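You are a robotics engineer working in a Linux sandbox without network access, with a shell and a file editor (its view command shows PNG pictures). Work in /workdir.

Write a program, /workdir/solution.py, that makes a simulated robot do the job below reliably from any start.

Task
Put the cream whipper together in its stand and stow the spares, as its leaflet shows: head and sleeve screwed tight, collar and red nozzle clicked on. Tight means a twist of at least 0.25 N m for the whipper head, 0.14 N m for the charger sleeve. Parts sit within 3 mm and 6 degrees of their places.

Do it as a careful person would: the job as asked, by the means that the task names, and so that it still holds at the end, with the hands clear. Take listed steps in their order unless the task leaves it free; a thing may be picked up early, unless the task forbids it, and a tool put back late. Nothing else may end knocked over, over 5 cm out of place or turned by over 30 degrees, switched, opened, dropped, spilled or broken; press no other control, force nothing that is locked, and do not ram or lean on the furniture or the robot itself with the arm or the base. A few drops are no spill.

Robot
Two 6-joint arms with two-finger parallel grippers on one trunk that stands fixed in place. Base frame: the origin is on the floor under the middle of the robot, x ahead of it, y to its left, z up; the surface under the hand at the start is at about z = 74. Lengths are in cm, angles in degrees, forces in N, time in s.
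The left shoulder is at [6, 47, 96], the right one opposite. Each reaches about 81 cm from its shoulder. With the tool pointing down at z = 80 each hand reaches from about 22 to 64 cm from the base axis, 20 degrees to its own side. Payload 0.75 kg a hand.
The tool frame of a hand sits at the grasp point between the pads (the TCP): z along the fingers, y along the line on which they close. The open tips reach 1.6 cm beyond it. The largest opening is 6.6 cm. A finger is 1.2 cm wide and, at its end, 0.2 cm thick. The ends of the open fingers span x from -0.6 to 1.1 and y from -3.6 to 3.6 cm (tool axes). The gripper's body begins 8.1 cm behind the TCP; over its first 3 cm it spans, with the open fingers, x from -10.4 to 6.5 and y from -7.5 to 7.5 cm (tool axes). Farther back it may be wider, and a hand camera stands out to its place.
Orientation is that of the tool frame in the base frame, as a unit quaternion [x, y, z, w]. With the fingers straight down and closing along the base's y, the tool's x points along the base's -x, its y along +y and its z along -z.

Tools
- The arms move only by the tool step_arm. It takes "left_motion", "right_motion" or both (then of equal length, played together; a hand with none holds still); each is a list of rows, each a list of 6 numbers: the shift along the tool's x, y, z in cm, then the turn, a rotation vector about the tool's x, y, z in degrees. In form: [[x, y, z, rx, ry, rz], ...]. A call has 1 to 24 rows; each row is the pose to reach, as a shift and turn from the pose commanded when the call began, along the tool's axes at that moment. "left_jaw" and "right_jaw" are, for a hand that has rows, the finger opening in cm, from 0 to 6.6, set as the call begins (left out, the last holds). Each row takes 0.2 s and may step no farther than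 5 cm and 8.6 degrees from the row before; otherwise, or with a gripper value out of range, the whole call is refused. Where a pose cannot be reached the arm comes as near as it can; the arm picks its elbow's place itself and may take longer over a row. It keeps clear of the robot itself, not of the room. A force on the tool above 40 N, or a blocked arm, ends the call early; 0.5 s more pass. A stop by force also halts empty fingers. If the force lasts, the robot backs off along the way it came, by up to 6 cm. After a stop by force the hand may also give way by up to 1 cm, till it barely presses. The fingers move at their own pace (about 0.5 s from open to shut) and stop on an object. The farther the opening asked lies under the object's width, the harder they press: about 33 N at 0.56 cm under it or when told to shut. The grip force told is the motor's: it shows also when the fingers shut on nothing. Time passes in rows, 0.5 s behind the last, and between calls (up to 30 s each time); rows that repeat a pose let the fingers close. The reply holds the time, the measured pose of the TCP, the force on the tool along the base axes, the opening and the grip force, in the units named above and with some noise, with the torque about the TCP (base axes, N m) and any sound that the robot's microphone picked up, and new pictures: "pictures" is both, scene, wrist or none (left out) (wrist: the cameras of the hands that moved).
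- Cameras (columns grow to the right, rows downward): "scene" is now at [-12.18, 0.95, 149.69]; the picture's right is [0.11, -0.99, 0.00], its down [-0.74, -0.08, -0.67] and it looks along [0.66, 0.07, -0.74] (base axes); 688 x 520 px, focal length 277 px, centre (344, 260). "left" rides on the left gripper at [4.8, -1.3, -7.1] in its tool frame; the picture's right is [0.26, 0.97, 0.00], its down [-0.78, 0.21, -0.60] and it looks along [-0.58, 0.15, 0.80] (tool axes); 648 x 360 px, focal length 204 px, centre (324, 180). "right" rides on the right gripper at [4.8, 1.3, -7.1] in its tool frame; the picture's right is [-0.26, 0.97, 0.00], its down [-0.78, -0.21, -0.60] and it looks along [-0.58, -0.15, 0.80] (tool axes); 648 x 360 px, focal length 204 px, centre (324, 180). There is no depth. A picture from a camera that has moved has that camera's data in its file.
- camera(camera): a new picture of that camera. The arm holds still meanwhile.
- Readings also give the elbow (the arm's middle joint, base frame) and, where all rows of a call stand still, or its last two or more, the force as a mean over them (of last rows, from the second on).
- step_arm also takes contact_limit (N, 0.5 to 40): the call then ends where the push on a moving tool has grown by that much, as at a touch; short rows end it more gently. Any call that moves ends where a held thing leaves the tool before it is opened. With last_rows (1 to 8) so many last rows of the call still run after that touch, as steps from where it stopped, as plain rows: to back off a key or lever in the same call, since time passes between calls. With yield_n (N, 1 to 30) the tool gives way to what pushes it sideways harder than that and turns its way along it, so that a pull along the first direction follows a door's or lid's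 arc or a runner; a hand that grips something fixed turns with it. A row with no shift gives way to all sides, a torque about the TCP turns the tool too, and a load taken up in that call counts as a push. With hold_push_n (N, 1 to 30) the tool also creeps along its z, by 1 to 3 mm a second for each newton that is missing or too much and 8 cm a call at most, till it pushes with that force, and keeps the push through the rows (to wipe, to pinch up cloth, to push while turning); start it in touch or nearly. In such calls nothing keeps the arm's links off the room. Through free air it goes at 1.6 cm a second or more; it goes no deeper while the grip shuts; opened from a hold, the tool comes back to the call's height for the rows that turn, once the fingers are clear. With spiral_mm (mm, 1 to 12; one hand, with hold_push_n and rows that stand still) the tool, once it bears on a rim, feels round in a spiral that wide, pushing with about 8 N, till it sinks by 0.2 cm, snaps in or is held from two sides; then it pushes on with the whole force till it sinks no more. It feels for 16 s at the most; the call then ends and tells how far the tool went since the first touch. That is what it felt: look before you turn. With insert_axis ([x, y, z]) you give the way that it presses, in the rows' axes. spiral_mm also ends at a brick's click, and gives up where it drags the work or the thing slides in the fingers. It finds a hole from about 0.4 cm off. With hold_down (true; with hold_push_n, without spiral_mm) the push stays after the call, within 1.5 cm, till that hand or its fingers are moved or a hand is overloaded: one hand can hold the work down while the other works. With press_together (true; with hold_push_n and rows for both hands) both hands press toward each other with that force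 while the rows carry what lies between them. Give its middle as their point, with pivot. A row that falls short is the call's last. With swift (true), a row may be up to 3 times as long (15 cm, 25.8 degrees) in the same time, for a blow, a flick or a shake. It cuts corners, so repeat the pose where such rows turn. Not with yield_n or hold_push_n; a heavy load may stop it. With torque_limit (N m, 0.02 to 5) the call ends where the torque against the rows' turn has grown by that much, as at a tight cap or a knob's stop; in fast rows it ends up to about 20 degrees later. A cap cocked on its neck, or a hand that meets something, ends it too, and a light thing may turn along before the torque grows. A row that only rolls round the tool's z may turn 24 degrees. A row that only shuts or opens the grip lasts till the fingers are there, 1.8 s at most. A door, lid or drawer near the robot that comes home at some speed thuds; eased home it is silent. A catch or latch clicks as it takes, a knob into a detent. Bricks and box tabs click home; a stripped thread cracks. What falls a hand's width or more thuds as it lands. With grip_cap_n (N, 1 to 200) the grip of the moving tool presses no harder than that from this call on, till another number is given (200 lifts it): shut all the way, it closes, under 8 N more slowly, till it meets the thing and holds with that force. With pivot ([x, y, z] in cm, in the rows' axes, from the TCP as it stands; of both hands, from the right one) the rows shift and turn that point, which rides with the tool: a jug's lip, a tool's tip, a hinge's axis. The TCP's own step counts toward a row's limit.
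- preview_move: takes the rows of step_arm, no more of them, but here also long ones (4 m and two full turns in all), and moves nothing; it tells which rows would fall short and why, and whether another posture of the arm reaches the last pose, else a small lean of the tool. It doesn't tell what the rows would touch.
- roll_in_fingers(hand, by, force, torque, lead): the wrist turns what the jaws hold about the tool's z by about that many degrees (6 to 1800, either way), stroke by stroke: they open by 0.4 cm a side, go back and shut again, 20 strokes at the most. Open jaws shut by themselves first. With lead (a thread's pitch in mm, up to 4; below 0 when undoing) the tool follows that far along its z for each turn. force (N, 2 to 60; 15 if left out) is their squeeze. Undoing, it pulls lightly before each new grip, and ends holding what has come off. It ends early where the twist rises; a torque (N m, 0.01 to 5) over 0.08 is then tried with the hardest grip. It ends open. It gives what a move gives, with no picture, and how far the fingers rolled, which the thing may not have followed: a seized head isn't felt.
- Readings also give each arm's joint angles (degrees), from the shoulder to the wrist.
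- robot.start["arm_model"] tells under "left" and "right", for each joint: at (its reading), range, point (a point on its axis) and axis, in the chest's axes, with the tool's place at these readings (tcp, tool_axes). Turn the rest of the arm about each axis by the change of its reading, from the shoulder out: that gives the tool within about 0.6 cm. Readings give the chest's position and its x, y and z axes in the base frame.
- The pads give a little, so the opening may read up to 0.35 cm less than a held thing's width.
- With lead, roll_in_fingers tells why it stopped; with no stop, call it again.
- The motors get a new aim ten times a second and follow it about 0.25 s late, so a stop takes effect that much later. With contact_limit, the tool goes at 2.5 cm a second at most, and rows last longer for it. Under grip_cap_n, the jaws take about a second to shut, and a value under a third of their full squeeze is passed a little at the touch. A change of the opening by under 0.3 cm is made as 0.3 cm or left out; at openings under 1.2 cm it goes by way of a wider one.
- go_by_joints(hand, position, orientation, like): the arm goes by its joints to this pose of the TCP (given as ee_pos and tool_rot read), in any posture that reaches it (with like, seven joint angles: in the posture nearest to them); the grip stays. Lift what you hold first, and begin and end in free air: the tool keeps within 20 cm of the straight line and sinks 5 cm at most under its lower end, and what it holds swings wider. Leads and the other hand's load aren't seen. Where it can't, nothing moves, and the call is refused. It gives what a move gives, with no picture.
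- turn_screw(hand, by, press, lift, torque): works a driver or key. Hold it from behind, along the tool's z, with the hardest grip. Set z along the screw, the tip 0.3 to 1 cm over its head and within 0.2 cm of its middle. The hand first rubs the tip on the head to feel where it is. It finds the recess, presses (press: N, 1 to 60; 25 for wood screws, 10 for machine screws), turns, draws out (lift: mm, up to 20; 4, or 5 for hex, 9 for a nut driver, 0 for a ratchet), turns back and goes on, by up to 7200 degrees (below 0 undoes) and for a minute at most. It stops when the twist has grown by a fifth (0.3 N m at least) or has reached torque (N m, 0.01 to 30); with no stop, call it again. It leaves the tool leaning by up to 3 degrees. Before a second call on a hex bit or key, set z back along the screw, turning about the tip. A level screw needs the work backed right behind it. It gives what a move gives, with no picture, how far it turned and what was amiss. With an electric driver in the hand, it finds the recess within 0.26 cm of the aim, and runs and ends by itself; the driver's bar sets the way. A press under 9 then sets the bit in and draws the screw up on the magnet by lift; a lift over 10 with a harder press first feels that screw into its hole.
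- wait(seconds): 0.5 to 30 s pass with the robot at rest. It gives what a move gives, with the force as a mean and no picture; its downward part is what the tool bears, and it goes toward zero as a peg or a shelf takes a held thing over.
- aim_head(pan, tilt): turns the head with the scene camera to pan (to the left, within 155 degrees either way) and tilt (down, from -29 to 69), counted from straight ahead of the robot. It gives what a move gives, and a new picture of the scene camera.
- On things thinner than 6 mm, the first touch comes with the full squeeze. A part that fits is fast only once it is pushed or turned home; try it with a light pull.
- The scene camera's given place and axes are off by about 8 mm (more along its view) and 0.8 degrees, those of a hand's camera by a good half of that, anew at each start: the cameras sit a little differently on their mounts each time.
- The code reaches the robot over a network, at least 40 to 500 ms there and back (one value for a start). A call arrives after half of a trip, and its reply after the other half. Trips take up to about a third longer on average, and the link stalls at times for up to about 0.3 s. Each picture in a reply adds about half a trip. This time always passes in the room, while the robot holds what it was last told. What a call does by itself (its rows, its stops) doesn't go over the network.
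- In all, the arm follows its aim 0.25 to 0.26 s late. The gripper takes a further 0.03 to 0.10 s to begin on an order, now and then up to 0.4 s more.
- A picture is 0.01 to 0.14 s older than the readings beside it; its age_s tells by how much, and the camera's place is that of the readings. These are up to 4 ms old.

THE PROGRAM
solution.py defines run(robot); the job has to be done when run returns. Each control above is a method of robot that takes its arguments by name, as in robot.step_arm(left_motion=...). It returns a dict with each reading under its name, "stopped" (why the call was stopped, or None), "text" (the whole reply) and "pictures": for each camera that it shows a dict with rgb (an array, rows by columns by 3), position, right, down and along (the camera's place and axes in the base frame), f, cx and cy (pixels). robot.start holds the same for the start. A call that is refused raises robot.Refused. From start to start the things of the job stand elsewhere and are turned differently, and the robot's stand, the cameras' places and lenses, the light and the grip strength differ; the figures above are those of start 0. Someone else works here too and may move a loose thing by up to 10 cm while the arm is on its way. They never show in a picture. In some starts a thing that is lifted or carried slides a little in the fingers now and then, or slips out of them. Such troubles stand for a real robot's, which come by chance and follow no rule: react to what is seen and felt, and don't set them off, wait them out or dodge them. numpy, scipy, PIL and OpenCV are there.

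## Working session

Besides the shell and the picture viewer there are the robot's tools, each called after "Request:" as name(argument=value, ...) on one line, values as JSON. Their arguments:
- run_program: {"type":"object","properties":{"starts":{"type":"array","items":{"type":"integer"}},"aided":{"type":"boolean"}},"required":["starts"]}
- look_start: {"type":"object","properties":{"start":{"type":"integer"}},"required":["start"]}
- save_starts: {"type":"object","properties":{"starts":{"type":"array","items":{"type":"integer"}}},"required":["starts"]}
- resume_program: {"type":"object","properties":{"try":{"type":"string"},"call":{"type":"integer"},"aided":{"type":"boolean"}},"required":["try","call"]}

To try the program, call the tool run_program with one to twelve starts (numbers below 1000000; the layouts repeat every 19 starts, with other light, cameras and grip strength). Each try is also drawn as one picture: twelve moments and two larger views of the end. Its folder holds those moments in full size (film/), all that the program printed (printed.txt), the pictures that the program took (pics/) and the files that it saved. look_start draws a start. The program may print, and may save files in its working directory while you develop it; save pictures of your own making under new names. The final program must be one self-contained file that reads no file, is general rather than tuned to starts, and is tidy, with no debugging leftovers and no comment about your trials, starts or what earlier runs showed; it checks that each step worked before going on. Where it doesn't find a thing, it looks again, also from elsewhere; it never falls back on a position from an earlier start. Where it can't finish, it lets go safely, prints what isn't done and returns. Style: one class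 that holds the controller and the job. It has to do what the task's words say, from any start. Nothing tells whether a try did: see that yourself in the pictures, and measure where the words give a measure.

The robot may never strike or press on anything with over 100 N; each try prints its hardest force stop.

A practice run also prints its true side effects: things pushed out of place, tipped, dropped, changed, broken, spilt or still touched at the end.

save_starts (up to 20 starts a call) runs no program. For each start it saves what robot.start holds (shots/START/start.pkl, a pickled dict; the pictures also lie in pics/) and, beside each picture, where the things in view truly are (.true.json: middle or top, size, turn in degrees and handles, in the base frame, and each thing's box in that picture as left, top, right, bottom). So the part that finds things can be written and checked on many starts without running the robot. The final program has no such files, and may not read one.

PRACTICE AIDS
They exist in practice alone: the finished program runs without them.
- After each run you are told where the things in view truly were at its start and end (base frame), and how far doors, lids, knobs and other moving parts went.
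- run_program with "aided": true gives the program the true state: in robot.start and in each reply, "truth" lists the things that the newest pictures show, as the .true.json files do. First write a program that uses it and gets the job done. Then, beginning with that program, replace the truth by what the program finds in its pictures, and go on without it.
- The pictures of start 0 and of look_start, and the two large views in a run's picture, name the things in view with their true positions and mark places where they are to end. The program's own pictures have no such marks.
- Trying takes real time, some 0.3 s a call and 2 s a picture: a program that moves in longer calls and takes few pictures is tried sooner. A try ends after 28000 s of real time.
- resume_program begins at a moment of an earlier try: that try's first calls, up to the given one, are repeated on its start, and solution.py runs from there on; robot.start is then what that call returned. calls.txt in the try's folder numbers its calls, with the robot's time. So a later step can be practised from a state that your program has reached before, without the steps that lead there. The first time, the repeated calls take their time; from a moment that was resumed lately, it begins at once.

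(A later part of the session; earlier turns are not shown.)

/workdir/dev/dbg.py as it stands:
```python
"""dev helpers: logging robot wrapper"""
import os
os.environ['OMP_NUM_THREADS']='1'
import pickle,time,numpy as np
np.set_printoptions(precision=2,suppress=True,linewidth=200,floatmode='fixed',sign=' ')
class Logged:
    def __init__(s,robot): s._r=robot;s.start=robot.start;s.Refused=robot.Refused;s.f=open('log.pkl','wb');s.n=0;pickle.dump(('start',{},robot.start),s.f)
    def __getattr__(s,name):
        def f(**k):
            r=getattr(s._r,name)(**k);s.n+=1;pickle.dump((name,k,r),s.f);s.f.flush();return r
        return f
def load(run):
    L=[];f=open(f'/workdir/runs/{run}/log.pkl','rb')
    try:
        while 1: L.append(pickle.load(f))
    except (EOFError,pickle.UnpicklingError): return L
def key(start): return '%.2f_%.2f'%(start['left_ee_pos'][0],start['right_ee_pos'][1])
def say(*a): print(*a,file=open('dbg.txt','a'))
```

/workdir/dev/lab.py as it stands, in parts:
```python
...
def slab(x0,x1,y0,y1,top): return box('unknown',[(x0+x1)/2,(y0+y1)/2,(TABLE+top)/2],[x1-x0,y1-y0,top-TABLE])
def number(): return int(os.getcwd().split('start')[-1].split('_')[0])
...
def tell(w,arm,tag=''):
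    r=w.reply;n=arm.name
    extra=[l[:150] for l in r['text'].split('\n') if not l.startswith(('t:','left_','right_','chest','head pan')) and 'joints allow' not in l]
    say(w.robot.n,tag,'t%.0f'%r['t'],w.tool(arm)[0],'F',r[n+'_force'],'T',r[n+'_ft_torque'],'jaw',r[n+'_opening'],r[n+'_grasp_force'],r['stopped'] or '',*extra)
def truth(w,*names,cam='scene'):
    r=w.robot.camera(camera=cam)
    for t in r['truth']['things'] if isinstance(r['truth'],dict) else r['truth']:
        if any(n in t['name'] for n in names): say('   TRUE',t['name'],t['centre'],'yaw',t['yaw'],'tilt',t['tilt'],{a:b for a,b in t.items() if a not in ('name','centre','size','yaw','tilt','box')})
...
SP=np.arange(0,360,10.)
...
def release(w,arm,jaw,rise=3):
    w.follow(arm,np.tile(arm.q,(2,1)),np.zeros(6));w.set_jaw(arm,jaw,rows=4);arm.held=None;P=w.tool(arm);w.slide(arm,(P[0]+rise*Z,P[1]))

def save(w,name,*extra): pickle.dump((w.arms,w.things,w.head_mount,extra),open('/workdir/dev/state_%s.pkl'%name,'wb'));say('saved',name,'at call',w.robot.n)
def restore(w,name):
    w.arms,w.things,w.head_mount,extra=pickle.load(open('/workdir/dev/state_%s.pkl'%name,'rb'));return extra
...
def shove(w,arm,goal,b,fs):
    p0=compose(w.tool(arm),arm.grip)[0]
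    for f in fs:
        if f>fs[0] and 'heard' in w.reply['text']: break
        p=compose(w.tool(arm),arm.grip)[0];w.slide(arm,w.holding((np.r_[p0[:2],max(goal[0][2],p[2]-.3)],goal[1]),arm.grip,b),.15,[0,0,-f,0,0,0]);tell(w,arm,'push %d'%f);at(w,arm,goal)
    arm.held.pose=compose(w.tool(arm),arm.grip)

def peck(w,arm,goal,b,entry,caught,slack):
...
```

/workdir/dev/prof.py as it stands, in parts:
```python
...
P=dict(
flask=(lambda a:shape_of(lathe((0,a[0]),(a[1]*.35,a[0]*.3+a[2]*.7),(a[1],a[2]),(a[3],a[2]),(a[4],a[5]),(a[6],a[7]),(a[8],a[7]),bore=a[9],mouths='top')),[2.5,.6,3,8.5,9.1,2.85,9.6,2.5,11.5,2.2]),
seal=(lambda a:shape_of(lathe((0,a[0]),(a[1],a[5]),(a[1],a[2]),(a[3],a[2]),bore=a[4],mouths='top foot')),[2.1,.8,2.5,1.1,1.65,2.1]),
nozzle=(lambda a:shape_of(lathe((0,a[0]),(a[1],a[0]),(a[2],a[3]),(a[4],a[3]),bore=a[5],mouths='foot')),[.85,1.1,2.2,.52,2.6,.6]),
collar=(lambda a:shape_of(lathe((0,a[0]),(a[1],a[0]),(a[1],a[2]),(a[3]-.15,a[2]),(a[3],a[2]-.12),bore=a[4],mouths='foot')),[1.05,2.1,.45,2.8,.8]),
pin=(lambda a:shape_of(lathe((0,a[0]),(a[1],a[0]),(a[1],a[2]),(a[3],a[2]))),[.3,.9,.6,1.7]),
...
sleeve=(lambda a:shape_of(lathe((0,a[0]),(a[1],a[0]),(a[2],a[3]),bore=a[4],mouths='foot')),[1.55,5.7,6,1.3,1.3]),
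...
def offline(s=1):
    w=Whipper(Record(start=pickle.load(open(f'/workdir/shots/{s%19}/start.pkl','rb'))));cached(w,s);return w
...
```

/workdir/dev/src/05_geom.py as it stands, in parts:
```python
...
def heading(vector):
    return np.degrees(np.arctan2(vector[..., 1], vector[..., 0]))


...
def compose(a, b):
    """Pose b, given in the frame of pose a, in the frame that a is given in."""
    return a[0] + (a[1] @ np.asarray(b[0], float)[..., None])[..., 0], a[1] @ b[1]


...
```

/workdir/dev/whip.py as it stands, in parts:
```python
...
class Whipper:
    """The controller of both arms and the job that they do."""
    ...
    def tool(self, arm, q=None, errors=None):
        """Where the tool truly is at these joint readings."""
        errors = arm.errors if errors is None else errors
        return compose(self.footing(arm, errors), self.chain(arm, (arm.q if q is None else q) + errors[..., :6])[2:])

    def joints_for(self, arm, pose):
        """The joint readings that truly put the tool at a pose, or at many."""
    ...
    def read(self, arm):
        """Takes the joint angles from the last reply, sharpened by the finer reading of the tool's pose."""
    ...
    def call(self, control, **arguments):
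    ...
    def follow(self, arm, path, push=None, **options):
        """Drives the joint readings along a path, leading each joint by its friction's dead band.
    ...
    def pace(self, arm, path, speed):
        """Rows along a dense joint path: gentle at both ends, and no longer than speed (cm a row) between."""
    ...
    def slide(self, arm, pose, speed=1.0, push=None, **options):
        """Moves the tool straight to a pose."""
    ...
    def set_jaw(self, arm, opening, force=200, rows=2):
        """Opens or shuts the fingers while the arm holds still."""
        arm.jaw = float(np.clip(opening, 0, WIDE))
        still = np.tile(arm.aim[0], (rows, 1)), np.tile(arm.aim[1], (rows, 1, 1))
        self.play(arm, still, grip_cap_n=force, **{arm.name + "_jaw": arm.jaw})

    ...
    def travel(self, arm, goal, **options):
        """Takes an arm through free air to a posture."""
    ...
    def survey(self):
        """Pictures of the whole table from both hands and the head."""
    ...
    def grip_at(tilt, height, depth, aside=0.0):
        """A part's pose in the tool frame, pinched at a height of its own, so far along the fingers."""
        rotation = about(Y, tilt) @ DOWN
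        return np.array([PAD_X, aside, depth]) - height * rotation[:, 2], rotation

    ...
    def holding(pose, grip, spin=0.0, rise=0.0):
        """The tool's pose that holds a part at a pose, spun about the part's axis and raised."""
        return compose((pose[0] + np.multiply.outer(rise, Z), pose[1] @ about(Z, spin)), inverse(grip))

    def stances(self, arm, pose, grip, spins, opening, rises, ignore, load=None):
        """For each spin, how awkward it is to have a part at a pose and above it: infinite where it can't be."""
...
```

```bash
cd /workdir && cat $(ls -d runs/* | tail -1)/dbg.txt
```

```text
  fit head 0.60 [ 49.79   8.01  85.60] moved [-0.01  0.01  0.00] [ 0.31  0.18  0.31] [-0.18  0.06 -0.10 -0.06]
  fit pin 0.50 [37.50 -7.83 73.95] moved [ 0.00 -0.01 -0.05] [-0.00  0.00  0.00] [ 0.14 -0.07 -0.12 -0.22]
plan pin 4.217758687458313 -20 250.0 0.0
  err [ 0.02  0.00  0.19]
  err [-0.02  0.05 -0.16] [ 0.02  0.03  0.32]
24 shut t430 [37.25 -7.16 76.07] F [-1.1, 2.8, -0.6] T [-0.1, -0.08, 0.1] jaw 1.04 33.1 
25 lifted t432 [37.32 -7.13 79.15] F [3.7, -7.2, -1.1] T [0.0, 0.05, 0.02] jaw 1.04 33.1 
  fit head 0.64 [ 49.82   7.99  85.60] moved [ 0.04 -0.02  0.00] [ 0.01 -0.10  0.11] [-0.05 -0.04]
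  fit head 0.56 [ 49.81   8.04  85.60] moved [-0.02  0.05 -0.00] [ 0.18 -0.14 -0.21] [ 0.32 -0.52  0.37  0.43]
     at [ 0.30  0.09  0.93] yaw 80.3 lean [-0.84 -0.79]
     at [ 0.23  0.06  0.92] yaw 80.1 lean [-0.16 -0.89]
     at [-0.00 -0.10  0.38] yaw 80.1 lean [ 0.08 -0.76]
     at [-0.07 -0.37  0.91] yaw 80.4 lean [ 0.17  0.33]
     at [-0.07 -0.02  0.41] yaw 80.3 lean [-0.14 -0.74]
   TRUE valve pin [49.5, 6.2, 89.0] yaw -168.0 tilt 0 {'foot_top_z': [88.1, 89.8]}
   TRUE whipper head [48.9, 8.1, 88.2] yaw 79.0 tilt 0 {'foot_top_z': [85.6, 90.8]}
  fit collar 0.52 [ 39.71  28.32  75.02] moved [-0.00 -0.00  0.02] [-0.00  0.00 -0.45] [ 0.06 -0.17 -0.07  0.24]
plan collar 5.035649794133314 -40 180.0 0.0
  err [-0.01  0.09  0.14]
  err [-0.04  0.03 -0.05] [ 0.26  0.10 -0.23]
75 shut t534 [ 41.43  28.50  75.95] F [-4.7, 1.7, 0.7] T [0.14, -0.12, 0.02] jaw 1.92 32.9 
76 lifted t536 [ 41.32  28.49  78.63] F [10.9, -2.5, -4.0] T [0.02, 0.11, -0.1] jaw 1.92 32.8 
  fit head 0.48 [ 49.83   8.00  85.62] moved [ 0.02 -0.03  0.02] [-0.04 -0.07 -0.98] [ 0.07  0.13]
  fit head 0.53 [ 49.83   8.00  85.65] moved [ 0.01 -0.00  0.02] [-0.01 -0.05  0.14] [-0.02 -0.07  0.17 -0.14]
     at [ 0.07 -0.04  0.84] yaw 79.3 lean [-0.60 -0.18]
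     at [-0.15 -0.18  0.81] yaw 79.0 lean [-0.10  0.51]
     at [-0.05 -0.06  0.13] yaw 78.5 lean [ 0.34 -0.75]
95 push 8 t580 [ 49.70   7.05  90.09] F [0.9, -0.5, 10.6] T [0.0, 0.13, -0.04] jaw 1.92 32.9 
     at [ 0.00 -0.11  0.11] yaw 78.7 lean [ 0.34 -0.59]
96 push 12 t581 [ 49.67   7.02  90.05] F [-5.1, 3.7, 13.0] T [-0.31, -0.01, 0.03] jaw 1.92 33.1 
     at [-0.03 -0.15  0.08] yaw 78.6 lean [ 0.63 -0.55]
97 push 16 t582 [ 49.55   7.09  90.08] F [9.5, -5.9, 12.9] T [-0.06, 0.16, 0.01] jaw 1.92 33.4 
     at [-0.11 -0.09  0.12] yaw 79.3 lean [-0.21  0.02]
98 push 20 t584 [ 49.63   7.08  89.95] F [8.1, -5.1, 21.4] T [-0.01, 0.26, -0.07] jaw 1.92 33.2  heard: snap
     at [-0.03 -0.11 -0.01] yaw 79.7 lean [-0.29  0.17]
   TRUE valve pin [49.4, 6.2, 89.0] yaw -167.0 tilt 0 {'foot_top_z': [88.1, 89.8]}
   TRUE whipper head [48.9, 8.1, 88.2] yaw 79.0 tilt 0 {'foot_top_z': [85.6, 90.8]}
   TRUE valve collar [49.5, 6.2, 89.6] yaw 80.0 tilt 0 {'foot_top_z': [88.2, 91.0]}
saved e at call 104
  fit red 0.53 [ 51.36  18.75  75.06] moved [ 0.00  0.01 -0.02] [ 0.00  0.00  0.46] [ 0.04 -0.01 -0.07 -0.08]
plan red 5.037858752085266 -50 180.0 20.0
  err [-0.10  0.07  0.04]
  err [-0.03  0.02 -0.07] [-0.33 -0.06  0.12]
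118 shut t626 [ 51.24  20.20  75.73] F [0.0, -1.0, -1.1] T [-0.04, -0.02, 0.01] jaw 1.55 32.5 
119 lifted t628 [ 51.11  20.23  78.53] F [-4.3, 1.4, -0.1] T [0.04, -0.11, 0.08] jaw 1.55 32.7 
  fit head 0.58 [ 49.85   8.05  85.63] moved [ 0.02  0.04 -0.02] [-0.05  0.09  0.11] [-0.09 -0.05]
  fit head 0.60 [ 49.80   8.04  85.63] moved [-0.05 -0.00 -0.00] [-0.01  0.07  0.07] [ 0.13 -0.62  0.66  0.02]
     at [ 0.26  0.15  0.70] yaw 99.4 lean [ 0.12 -0.16]
     at [ 0.16  0.05  0.59] yaw 99.2 lean [ 0.21  0.25]
     at [ 0.00 -0.24  0.54] yaw 99.4 lean [-0.03 -0.24]
     at [-0.18 -0.28  0.64] yaw 99.5 lean [ 0.44 -0.06]
     at [ 0.02 -0.10  0.68] yaw 99.4 lean [-0.44 -0.19]
141 push 2 t677 [ 49.34   7.19  92.14] F [0.8, 1.8, 3.6] T [0.03, 0.11, -0.08] jaw 1.55 32.9 
     at [ 0.04 -0.11  0.66] yaw 99.5 lean [-0.38 -0.13]
142 push 5 t678 [ 49.36   7.18  92.01] F [1.7, -0.5, 7.7] T [0.01, 0.05, -0.08] jaw 1.55 33.2 
     at [ 0.05 -0.12  0.53] yaw 99.7 lean [-0.29  0.03]
143 push 8 t680 [ 49.28   7.21  91.90] F [-5.1, 3.9, 8.5] T [-0.13, -0.09, 0.04] jaw 1.55 33.1 
     at [-0.02 -0.09  0.42] yaw 99.6 lean [-0.11  0.01]
144 push 12 t682 [ 49.31   7.16  91.76] F [-3.2, 2.4, 12.8] T [-0.22, -0.02, 0.02] jaw 1.55 33.1 
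     at [ 0.00 -0.14  0.28] yaw 100.1 lean [ 0.24  0.33]
145 push 16 t683 [ 49.30   7.21  91.49] F [3.1, -2.2, 15.9] T [-0.12, 0.16, -0.09] jaw 1.55 33.3  heard: snap
     at [ 0.00 -0.10  0.02] yaw 99.7 lean [-0.36  0.26]
   TRUE whipper head [48.9, 8.1, 88.2] yaw 79.0 tilt 0 {'foot_top_z': [85.6, 90.8]}
   TRUE valve collar [49.5, 6.2, 89.6] yaw 79.0 tilt 0 {'foot_top_z': [88.2, 91.0]}
   TRUE red nozzle [49.5, 6.2, 91.4] yaw 100.0 tilt 1 {'foot_top_z': [90.3, 92.6]}
saved f at call 151
  fit charger3 0.57 [30.29 -9.40 73.98] moved [ 0.07  0.00 -0.02] [ 0.00  0.00 -0.01] [-0.08 -0.02  0.07 -0.11]
plan charger3 1.8166645780421031 20 270.0 190.0
  err [ 0.15 -0.11  0.19]
  err [ 0.00  0.07  0.03] [ 1.05  0.15 -0.10]
168 shut t727 [30.24 -9.45 79.92] F [-2.6, 6.7, 0.2] T [-0.11, -0.01, -0.07] jaw 1.64 33.0 
169 lifted t730 [30.33 -9.40 82.40] F [-0.2, 0.0, -0.6] T [-0.1, -0.06, -0.05] jaw 1.64 32.9 
  fit head 0.56 [ 49.83   7.96  85.63] moved [ 0.03 -0.08  0.00] [-0.02  0.06 -0.09] [-0.02 -0.02]
  fit head 0.59 [ 49.82   7.96  85.63] moved [-0.01  0.00 -0.00] [-0.06  0.11  0.24] [-0.05  0.11 -0.16 -0.17]
     at [ 0.01  0.16 -0.03] yaw -90.2 lean [ 0.19 -0.05]
     at [-0.04 -0.02 -0.02] yaw -90.0 lean [ 0.04 -0.11]
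     at [-0.06  0.03 -0.02] yaw -90.1 lean [ 0.29 -0.27]
   TRUE cream charger [36.3, -12.8, 77.2] yaw -53.0 tilt 0 {'foot_top_z': [74.0, 80.5]}
   TRUE cream charger [52.0, -15.6, 77.2] yaw 58.0 tilt 0 {'foot_top_z': [74.0, 80.5]}
   TRUE cream charger [41.7, -29.3, 77.2] yaw 159.0 tilt 0 {'foot_top_z': [74.0, 80.5]}
   TRUE cream charger [50.1, 9.3, 91.3] yaw 0.0 tilt 0 {'foot_top_z': [88.0, 94.5]}
saved g at call 193
  fit sleeve 0.65 [40.18 -0.45 75.48] moved [-0.05 -0.04 -0.02] [-0.00  0.00 -0.06] [ 0.47 -0.21  0.05 -0.60]
plan sleeve 5.481400586508636 -90 180.0 40.0
  err [ 0.02  0.02 -0.29]
  err [-0.03  0.08 -0.56] [ 0.28  0.07  0.02]
212 shut t820 [36.89 -3.15 75.98] F [6.3, -10.3, 0.7] T [0.11, -0.01, 0.02] jaw 2.86 32.8 
213 lifted t822 [36.94 -3.05 79.40] F [-6.0, 9.4, -0.3] T [-0.04, -0.06, -0.06] jaw 2.86 33.2 
  fit head 0.40 [ 49.87   8.03  85.63] moved [ 0.05  0.07  0.00] [ 0.10 -0.07 -0.18] [-0.01 -0.05]
  fit head 0.48 [ 49.85   7.98  85.60] moved [-0.02 -0.05 -0.02] [-0.03  0.03  0.31] [ 0.04 -0.18  0.22  0.13]
     at [-0.00 -0.00  1.18] yaw 118.9 lean [ 0.31 -0.20]
     at [ 0.28  0.14  0.56] yaw 119.8 lean [-0.45  0.26]
     at [-0.05 -0.11 -0.42] yaw 119.6 lean [ 0.18 -0.39]
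     at [ 0.16  0.01  0.61] yaw 119.6 lean [-0.58  0.63]
235 push 2 t877 [ 50.04   9.83  95.05] F [0.2, 1.5, 2.3] T [-0.04, 0.05, -0.09] jaw 2.83 32.6 
     at [ 0.20 -0.03  0.58] yaw 120.0 lean [-0.36  0.41]
236 push 5 t878 [ 50.06   9.79  95.04] F [0.3, -1.0, 6.2] T [-0.22, 0.03, 0.0] jaw 2.83 31.7 
     at [ 0.20  0.00  0.56] yaw 120.1 lean [-0.22 -0.56]
   TRUE whipper flask [49.8, 8.0, 81.2] yaw -99.0 tilt 0 {'foot_top_z': [75.4, 86.9]}
   TRUE cream charger [36.3, -12.8, 77.2] yaw -53.0 tilt 0 {'foot_top_z': [74.0, 80.5]}
   TRUE cream charger [52.0, -15.6, 77.2] yaw 58.0 tilt 0 {'foot_top_z': [74.0, 80.5]}
   TRUE cream charger [41.7, -29.3, 77.2] yaw 159.0 tilt 0 {'foot_top_z': [74.0, 80.5]}
   TRUE cream charger [50.0, 9.4, 91.3] yaw 2.0 tilt 0 {'foot_top_z': [88.0, 94.5]}
   TRUE charger sleeve [50.2, 9.4, 93.9] yaw 121.0 tilt 1 {'foot_top_z': [90.8, 96.9]}
saved h at call 239
```

```bash
cd /workdir && ./py - <<'E'
from prof import *
w=offline();L=w.arms[0];log=load('030_start1')
for i in range(201,214):
    n,k,r=log[i]
    if 'left_ee_pos' not in r: continue
    w.reply=r;w.read(L);print(i,L.q,w.tool(L)[0],len(k['left_motion']),np.array(k['left_motion'][-1]),[l[:200] for l in r['text'].split('\n') if 'joints allow' in l or 'short' in l])
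E
cat > solution.py <<'E'
import sys;sys.path.insert(0,'/workdir/dev')
from lab import *
def run(robot):
    w=Whipper(Logged(robot));T,goal,b=restore(w,'h');L,R=w.arms;I=np.eye(3)
    goal=(goal[0]-.6*Z,goal[1]);peck(w,L,goal,b,1.2,.8,.12);shove(w,L,goal,b,(2,5,6));release(w,L,4.6,3);truth(w,'sleeve',cam='left')
    best=None
    for tilt in (10,20,30,40):
        g=w.grip_at(tilt,4.9,.9);A=w.stances(L,(T.sleeve.pose[0],I),g,SP,4.4,(0,2.5),[T.sleeve]);say(tilt,SP[A<99])
    g=w.grip_at(30,4.9,.9);a,e=0,-90;L.point=g[0];P=(T.sleeve.pose[0],I)
    w.travel(L,w.joints_for(L,w.holding(P,g,a,2.5)));w.slide(L,w.holding(P,g,a))
    for k in range(16):
        w.set_jaw(L,0,rows=4);z=compose(w.tool(L),g)[0][2];s=np.linspace(a,e,20);push=[0,0,-12,0,0,0]
        path=w.joints_for(L,w.holding((np.r_[P[0][:2],z],I),g,s,(s-a)/360*.2));w.follow(L,np.tile(path[0],(3,1)),push)
        ok=w.follow(L,w.pace(L,path,1.3),push,torque_limit=.16);tell(w,L,'stroke %d'%k);truth(w,'sleeve','flask',cam='left')
        if not ok: break
        w.follow(L,np.tile(L.q,(2,1)),np.zeros(6));w.set_jaw(L,4.4,rows=3);P=(P[0]-.05*Z,I)
        w.follow(L,w.pace(L,w.joints_for(L,w.holding(P,g,s[::-1])),2))
    w.call('wait',seconds=.5);save(w,'i',T,P,g)
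    s=heading(compose(w.tool(L),g)[1][:,0])
    for f in (12,12,12,12,18,18,25,25,25):
        s-=3;z=compose(w.tool(L),g)[0][2];w.slide(L,w.holding((np.r_[P[0][:2],z],I),g,s),.5,[0,0,-f,0,0,0]);tell(w,L,'f%d %d %.1f'%(f,s,heading(compose(w.tool(L),g)[1][:,0])));truth(w,'sleeve','flask',cam='left')
E
```

```text
201 [ 71.50  47.40  69.31 -39.41  56.71 147.51] [34.47 -2.49 81.51] 2 [ 0.00  0.00  0.00  0.00  0.00  0.00] ["left joints allow a turn about the tool's z of: [320.0, -20.0]"]
202 [59.95 62.69 36.82 -4.08 79.64 96.93] [36.93 -3.16 79.71] 11 [ -0.72  -0.59   3.66 -24.02  19.22  19.29] ["left joints allow a turn about the tool's z of: [270.0, -70.0]"]
203 [59.93 62.96 36.42 -4.30 79.90 96.90] [37.02 -3.12 79.63] 4 [-0.09 -0.01  0.24  0.08 -0.36  0.07] ["left joints allow a turn about the tool's z of: [270.0, -70.0]"]
204 [59.93 63.20 36.50 -4.11 79.50 96.90] [36.98 -3.18 79.35] 4 [ 0.11  0.05  0.13 -0.23  0.30 -0.05] ["left joints allow a turn about the tool's z of: [270.0, -70.0]"]
205 [59.91 66.44 36.54 -4.21 76.82 96.90] [36.96 -3.05 75.99] 8 [ 0.13  0.11  3.02 -0.31 -0.23  0.26] ["left joints allow a turn about the tool's z of: [270.0, -70.0]"]
206 [59.91 66.11 37.40 -4.19 76.60 96.93] [36.85 -2.88 75.89] 4 [ 0.07  0.14  0.10 -0.39  0.22 -0.07] ["left joints allow a turn about the tool's z of: [270.0, -70.0]"]
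207 [59.91 66.14 36.39 -4.00 77.18 96.91] [36.93 -3.13 76.37] 4 [ 0.02 -0.21 -0.25  0.72  0.10 -0.02] ["left joints allow a turn about the tool's z of: [270.0, -70.0]"]
208 [59.93 66.13 36.33 -4.29 77.42 96.90] [36.97 -3.04 76.41] 4 [-0.11  0.03 -0.07 -0.21 -0.32  0.06] ["left joints allow a turn about the tool's z of: [270.0, -70.0]"]
209 [59.94 66.14 36.33 -4.11 77.01 96.90] [36.98 -3.20 76.41] 4 [ 0.11 -0.06  0.05  0.15  0.28 -0.04] ["left joints allow a turn about the tool's z of: [270.0, -70.0]"]
210 [59.91 66.41 36.09 -4.23 77.68 96.89] [36.92 -2.98 76.25] 4 [-0.11  0.09  0.04 -0.27 -0.33  0.08] ["left joints allow a turn about the tool's z of: [270.0, -70.0]"]
211 [59.92 66.37 37.21 -4.21 76.22 96.90] [36.91 -2.99 75.72] 4 [ 0.11 -0.09  0.02  0.22  0.35 -0.09] ["left joints allow a turn about the tool's z of: [270.0, -70.0]"]
212 [59.95 66.43 36.57 -3.99 76.65 96.90] [36.89 -3.15 75.98] 6 [ 0.00  0.00  0.00  0.00  0.00  0.00] ["left joints allow a turn about the tool's z of: [270.0, -70.0]"]
213 [59.92 63.42 35.98 -4.20 80.36 96.89] [36.94 -3.05 79.40] 8 [-0.31  0.00 -3.15 -0.01 -0.37 -0.13] ["left joints allow a turn about the tool's z of: [270.0, -70.0]"]
```

Request:
resume_program(try="runs/030_start1", call=425, aided=true)

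```text
start 1: the program ran to its end; ended at 1163 s after 123 calls; force stops 0; side effects: cw holder is still touched; picture: runs/031_start1/film.png
truly, at the start (base frame, cm): whipper stand middle [50.0, 1.5, 76.3], turned -88.0 degrees; whipper flask middle [36.7, 13.1, 79.7], turned -156.0 degrees; neck seal middle [57.1, 32.2, 74.5], turned 169.0 degrees; valve pin middle [37.5, -7.9, 74.8], turned -145.0 degrees; white nozzle middle [42.1, 23.7, 75.1], turned -76.0 degrees; blue nozzle middle [35.0, 3.9, 75.1], turned 137.0 degrees; cream charger middle [36.3, -12.8, 77.2], turned -53.0 degrees; cream charger middle [52.0, -15.6, 77.2], turned 58.0 degrees; cream charger middle [41.7, -29.3, 77.2], turned 159.0 degrees; cream charger middle [30.3, -9.4, 77.2], turned 18.0 degrees; whipper head middle [32.9, 23.5, 76.6], turned 10.0 degrees; valve collar middle [41.1, 28.4, 75.0], turned 26.0 degrees; red nozzle middle [51.3, 19.8, 74.8], turned 93.0 degrees; charger sleeve middle [37.9, -2.3, 75.5], turned 39.0 degrees; charger block middle [44.0, -22.0, 76.0], turned -90.0 degrees; cacao liqueur bottle middle [44.0, -36.0, 82.0], turned -90.0 degrees
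truly, at the end (base frame, cm): whipper stand middle [50.0, 1.5, 76.3], turned -88.0 degrees; whipper flask middle [49.6, 8.2, 81.3], turned -112.0 degrees; white nozzle middle [42.1, 23.7, 75.1], turned -76.0 degrees; blue nozzle middle [35.0, 3.9, 75.1], turned 137.0 degrees; cream charger middle [36.3, -12.8, 77.2], turned -53.0 degrees; cream charger middle [52.0, -15.6, 77.2], turned 58.0 degrees; cream charger middle [41.7, -29.3, 77.2], turned 159.0 degrees; whipper head middle [48.7, 8.9, 88.3], turned 61.0 degrees; valve collar middle [48.6, 7.0, 89.8], turned 62.0 degrees; red nozzle middle [48.5, 7.1, 91.6], turned 82.0 degrees; charger sleeve middle [50.0, 9.9, 92.5], turned 103.0 degrees; whipper leaflet middle [68.1, 3.5, 87.3], turned -92.0 degrees; brass jigger middle [34.0, -44.5, 77.7], turned -90.0 degrees; blue curacao bottle middle [44.0, -44.5, 82.0], turned -90.0 degrees; cacao liqueur bottle middle [44.0, -36.0, 82.0], turned -90.0 degrees; charger block middle [44.0, -22.0, 76.0], turned -90.0 degrees
```

```bash
cd /workdir && cat $(ls -d runs/* | tail -1)/dbg.txt | sed "s/{'foot.*//"
```

```text
     at [ 0.04 -0.01  0.16] yaw 119.9 lean [ 0.54 -1.11]
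6 push 2 t891 [ 49.98   9.77  94.02] F [-1.3, 2.3, 6.0] T [0.13, 0.21, -0.02] jaw 2.82 31.8 
     at [ 0.08 -0.03  0.14] yaw 120.0 lean [ 0.34 -0.46]
7 push 5 t893 [ 49.98   9.77  94.02] F [-0.9, 1.3, 5.9] T [-0.35, -0.01, -0.03] jaw 2.82 32.3 
     at [ 0.09 -0.01  0.14] yaw 120.0 lean [ 0.37 -0.69]
8 push 6 t894 [ 50.00   9.78  94.01] F [-3.8, 3.8, 13.0] T [0.1, 0.12, -0.02] jaw 2.82 31.4 
     at [ 0.11 -0.01  0.13] yaw 120.1 lean [ 0.31 -0.63]
   TRUE charger sleeve [50.1, 9.5, 92.8] yaw 121.0 tilt 0 
10 [   0.00   10.00  270.00  280.00  290.00  300.00  310.00  320.00  330.00  340.00  350.00]
20 [   0.00   10.00   20.00   30.00  250.00  260.00  270.00  280.00  290.00  300.00  310.00  320.00  330.00  340.00  350.00]
30 [   0.00   10.00   20.00   30.00  240.00  250.00  260.00  270.00  280.00  290.00  300.00  310.00  320.00  330.00  340.00  350.00]
40 [   0.00   10.00   20.00   30.00   40.00  240.00  250.00  260.00  270.00  280.00  290.00  300.00  310.00  320.00  330.00  340.00  350.00]
19 stroke 0 t925 [ 50.12   9.57  95.29] F [-3.0, 0.6, 10.5] T [0.02, -0.16, 0.16] jaw 2.96 32.8 
   TRUE whipper flask [49.8, 8.0, 81.2] yaw -101.0 tilt 1 
   TRUE charger sleeve [50.1, 9.6, 92.8] yaw 31.0 tilt 1 
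26 stroke 1 t944 [ 50.15   9.68  95.58] F [-7.2, 3.8, 12.2] T [0.09, -0.05, 0.1] jaw 2.98 33.3 
   TRUE whipper flask [49.8, 8.0, 81.1] yaw -100.0 tilt 0 
   TRUE charger sleeve [50.1, 9.4, 92.8] yaw -60.0 tilt 0 
33 stroke 2 t962 [ 50.13   9.58  95.38] F [-5.0, 3.2, 11.3] T [0.01, -0.11, 0.16] jaw 2.96 33.1 
   TRUE whipper flask [49.8, 8.0, 81.1] yaw -99.0 tilt 0 
   TRUE charger sleeve [50.1, 9.5, 92.7] yaw -149.0 tilt 0 
40 stroke 3 t981 [ 50.11   9.53  95.33] F [-5.0, 2.9, 9.7] T [-0.07, -0.28, 0.16] jaw 2.96 32.7 
   TRUE whipper flask [49.8, 8.0, 81.2] yaw -99.0 tilt 0 
   TRUE charger sleeve [50.1, 9.5, 92.7] yaw 121.0 tilt 0 
47 stroke 4 t999 [ 50.11   9.51  95.28] F [-5.4, 2.7, 10.6] T [0.01, -0.22, 0.17] jaw 2.96 33.0 
   TRUE whipper flask [49.8, 8.0, 81.2] yaw -100.0 tilt 0 
   TRUE charger sleeve [50.1, 9.5, 92.7] yaw 31.0 tilt 0 
54 stroke 5 t1017 [ 50.10   9.61  95.26] F [-5.4, 2.6, 10.9] T [-0.01, -0.21, 0.11] jaw 2.96 33.1 
   TRUE whipper flask [49.8, 8.1, 81.2] yaw -99.0 tilt 1 
   TRUE charger sleeve [50.1, 9.6, 92.6] yaw -58.0 tilt 1 
61 stroke 6 t1035 [ 50.13   9.55  95.25] F [-5.4, 3.0, 11.4] T [0.08, -0.13, 0.15] jaw 2.96 32.6 
   TRUE whipper flask [49.8, 8.0, 81.1] yaw -99.0 tilt 0 
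   TRUE charger sleeve [50.1, 9.5, 92.6] yaw -148.0 tilt 0 
68 stroke 7 t1054 [ 50.08   9.51  95.12] F [-2.7, 0.1, 11.5] T [0.02, -0.03, 0.18] jaw 2.96 33.1 
   TRUE whipper flask [49.8, 8.0, 81.2] yaw -99.0 tilt 0 
   TRUE charger sleeve [50.1, 9.5, 92.5] yaw 122.0 tilt 0 
75 stroke 8 t1072 [ 50.11   9.52  95.08] F [-6.3, 3.5, 11.2] T [-0.04, -0.07, 0.13] jaw 2.96 32.9 
   TRUE whipper flask [49.8, 8.0, 81.1] yaw -99.0 tilt 0 
   TRUE charger sleeve [50.1, 9.5, 92.5] yaw 33.0 tilt 0 
82 stroke 9 t1090 [ 50.13   9.54  95.03] F [-7.1, 4.1, 12.0] T [-0.16, -0.12, 0.16] jaw 2.96 33.1 
   TRUE whipper flask [49.8, 8.0, 81.1] yaw -99.0 tilt 0 
   TRUE charger sleeve [50.1, 9.4, 92.5] yaw -56.0 tilt 0 
89 stroke 10 t1108 [ 50.20   9.54  94.99] F [-7.2, 3.9, 11.6] T [-0.08, -0.13, 0.15] jaw 2.95 32.8 
   TRUE whipper flask [49.8, 8.0, 81.2] yaw -99.0 tilt 0 
   TRUE charger sleeve [50.2, 9.4, 92.4] yaw -146.0 tilt 0 
96 stroke 11 t1127 [ 50.13   9.44  94.90] F [-6.1, 1.7, 10.7] T [-0.04, -0.09, 0.32] jaw 2.9 33.0 
   TRUE whipper flask [49.8, 8.0, 81.2] yaw -100.0 tilt 0 
   TRUE charger sleeve [50.1, 9.4, 92.4] yaw 132.0 tilt 0 
103 stroke 12 t1141 [ 49.94   9.76  94.84] F [-6.2, 6.5, -0.8] T [-0.24, -0.16, -0.1] jaw 2.9 33.0 stopped in row 3 (left hand): the torque grew by the amount asked; the commanded pose is now the measured one stopped in row 3 (left hand): the torque grew by the amount asked; the commanded pose is now the measured one
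   TRUE whipper flask [49.7, 8.1, 81.2] yaw -104.0 tilt 1 
   TRUE charger sleeve [50.0, 9.7, 92.4] yaw 123.0 tilt 1 
saved i at call 105
106 f12 -11 -11.2 t1144 [ 50.17   9.42  94.74] F [0.1, -1.1, 15.5] T [-0.1, 0.26, 0.26] jaw 2.9 32.9 
   TRUE whipper flask [49.8, 8.0, 81.2] yaw -105.0 tilt 0 
   TRUE charger sleeve [50.2, 9.4, 92.4] yaw 121.0 tilt 0 
108 f12 -14 -14.0 t1146 [ 50.07   9.56  94.77] F [5.2, -6.9, 11.1] T [-0.09, 0.09, 0.34] jaw 2.9 32.7 
   TRUE whipper flask [49.7, 8.0, 81.2] yaw -107.0 tilt 1 
   TRUE charger sleeve [50.1, 9.5, 92.4] yaw 119.0 tilt 1 
110 f12 -17 -17.1 t1148 [ 50.15   9.53  94.78] F [4.7, -7.4, 9.1] T [-0.06, 0.06, 0.34] jaw 2.9 33.6 
   TRUE whipper flask [49.7, 8.0, 81.2] yaw -108.0 tilt 1 
   TRUE charger sleeve [50.2, 9.5, 92.4] yaw 116.0 tilt 1 
112 f12 -20 -19.8 t1151 [ 50.03   9.69  94.79] F [6.1, -7.0, 11.3] T [-0.12, 0.06, 0.29] jaw 2.89 33.2 
   TRUE whipper flask [49.7, 8.1, 81.2] yaw -109.0 tilt 1 
   TRUE charger sleeve [50.1, 9.6, 92.4] yaw 113.0 tilt 1 
114 f18 -23 -22.8 t1153 [ 50.05   9.67  94.77] F [-3.4, 1.6, 14.5] T [-0.51, -0.15, 0.3] jaw 2.89 32.8 
   TRUE whipper flask [49.7, 8.1, 81.2] yaw -109.0 tilt 1 
   TRUE charger sleeve [50.1, 9.6, 92.4] yaw 111.0 tilt 1 
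116 f18 -26 -25.7 t1155 [ 50.13   9.71  94.75] F [1.2, -2.4, 17.6] T [-0.16, 0.03, 0.37] jaw 2.9 33.0 
   TRUE whipper flask [49.7, 8.1, 81.2] yaw -110.0 tilt 1 
   TRUE charger sleeve [50.2, 9.7, 92.4] yaw 108.0 tilt 1 
118 f25 -29 -28.8 t1157 [ 49.97  10.03  94.78] F [8.0, -9.9, 23.3] T [-0.19, 0.09, 0.43] jaw 2.9 32.8 
   TRUE whipper flask [49.6, 8.2, 81.3] yaw -111.0 tilt 3 
   TRUE charger sleeve [50.0, 9.9, 92.5] yaw 106.0 tilt 3 
120 f25 -32 -31.1 t1160 [ 49.93   9.99  94.75] F [-1.3, 1.3, 24.9] T [-0.16, 0.26, 0.49] jaw 2.91 32.9 
   TRUE whipper flask [49.6, 8.2, 81.3] yaw -111.0 tilt 3 
   TRUE charger sleeve [50.0, 9.9, 92.5] yaw 104.0 tilt 3 
122 f25 -35 -34.7 t1162 [ 49.98  10.06  94.65] F [-3.3, 3.2, 26.0] T [-0.28, 0.16, 0.58] jaw 2.92 33.2 
   TRUE whipper flask [49.6, 8.2, 81.3] yaw -112.0 tilt 3 
   TRUE charger sleeve [50.0, 9.9, 92.5] yaw 103.0 tilt 3 
```

```bash
cd /workdir
mkdir -p dev/sv; cat > solution.py <<'E'
import sys;sys.path.insert(0,'/workdir/dev')
from lab import *
def run(robot):
    w=Whipper(Logged(robot));w.things+=[slab(20,90,-90,60,90.5),slab(63,90,-90,60,101)]
    w.call('aim_head',pan=5,tilt=52)
    V=w.survey();th={}
    for n,k,r in load(os.path.basename(os.getcwd())):
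        if 'truth' in r:
            for t in r['truth']['things'] if isinstance(r['truth'],dict) else r['truth']: th[(t['name'],tuple(t['centre']))]=t
    pickle.dump((w.arms,V,list(th.values())),open('/workdir/dev/sv/%d.pkl'%number(),'wb'));os.remove('log.pkl')
E
df -h /workdir | tail -1
```

```text
/dev/vda        252G  2.3G   79G   3% /
```

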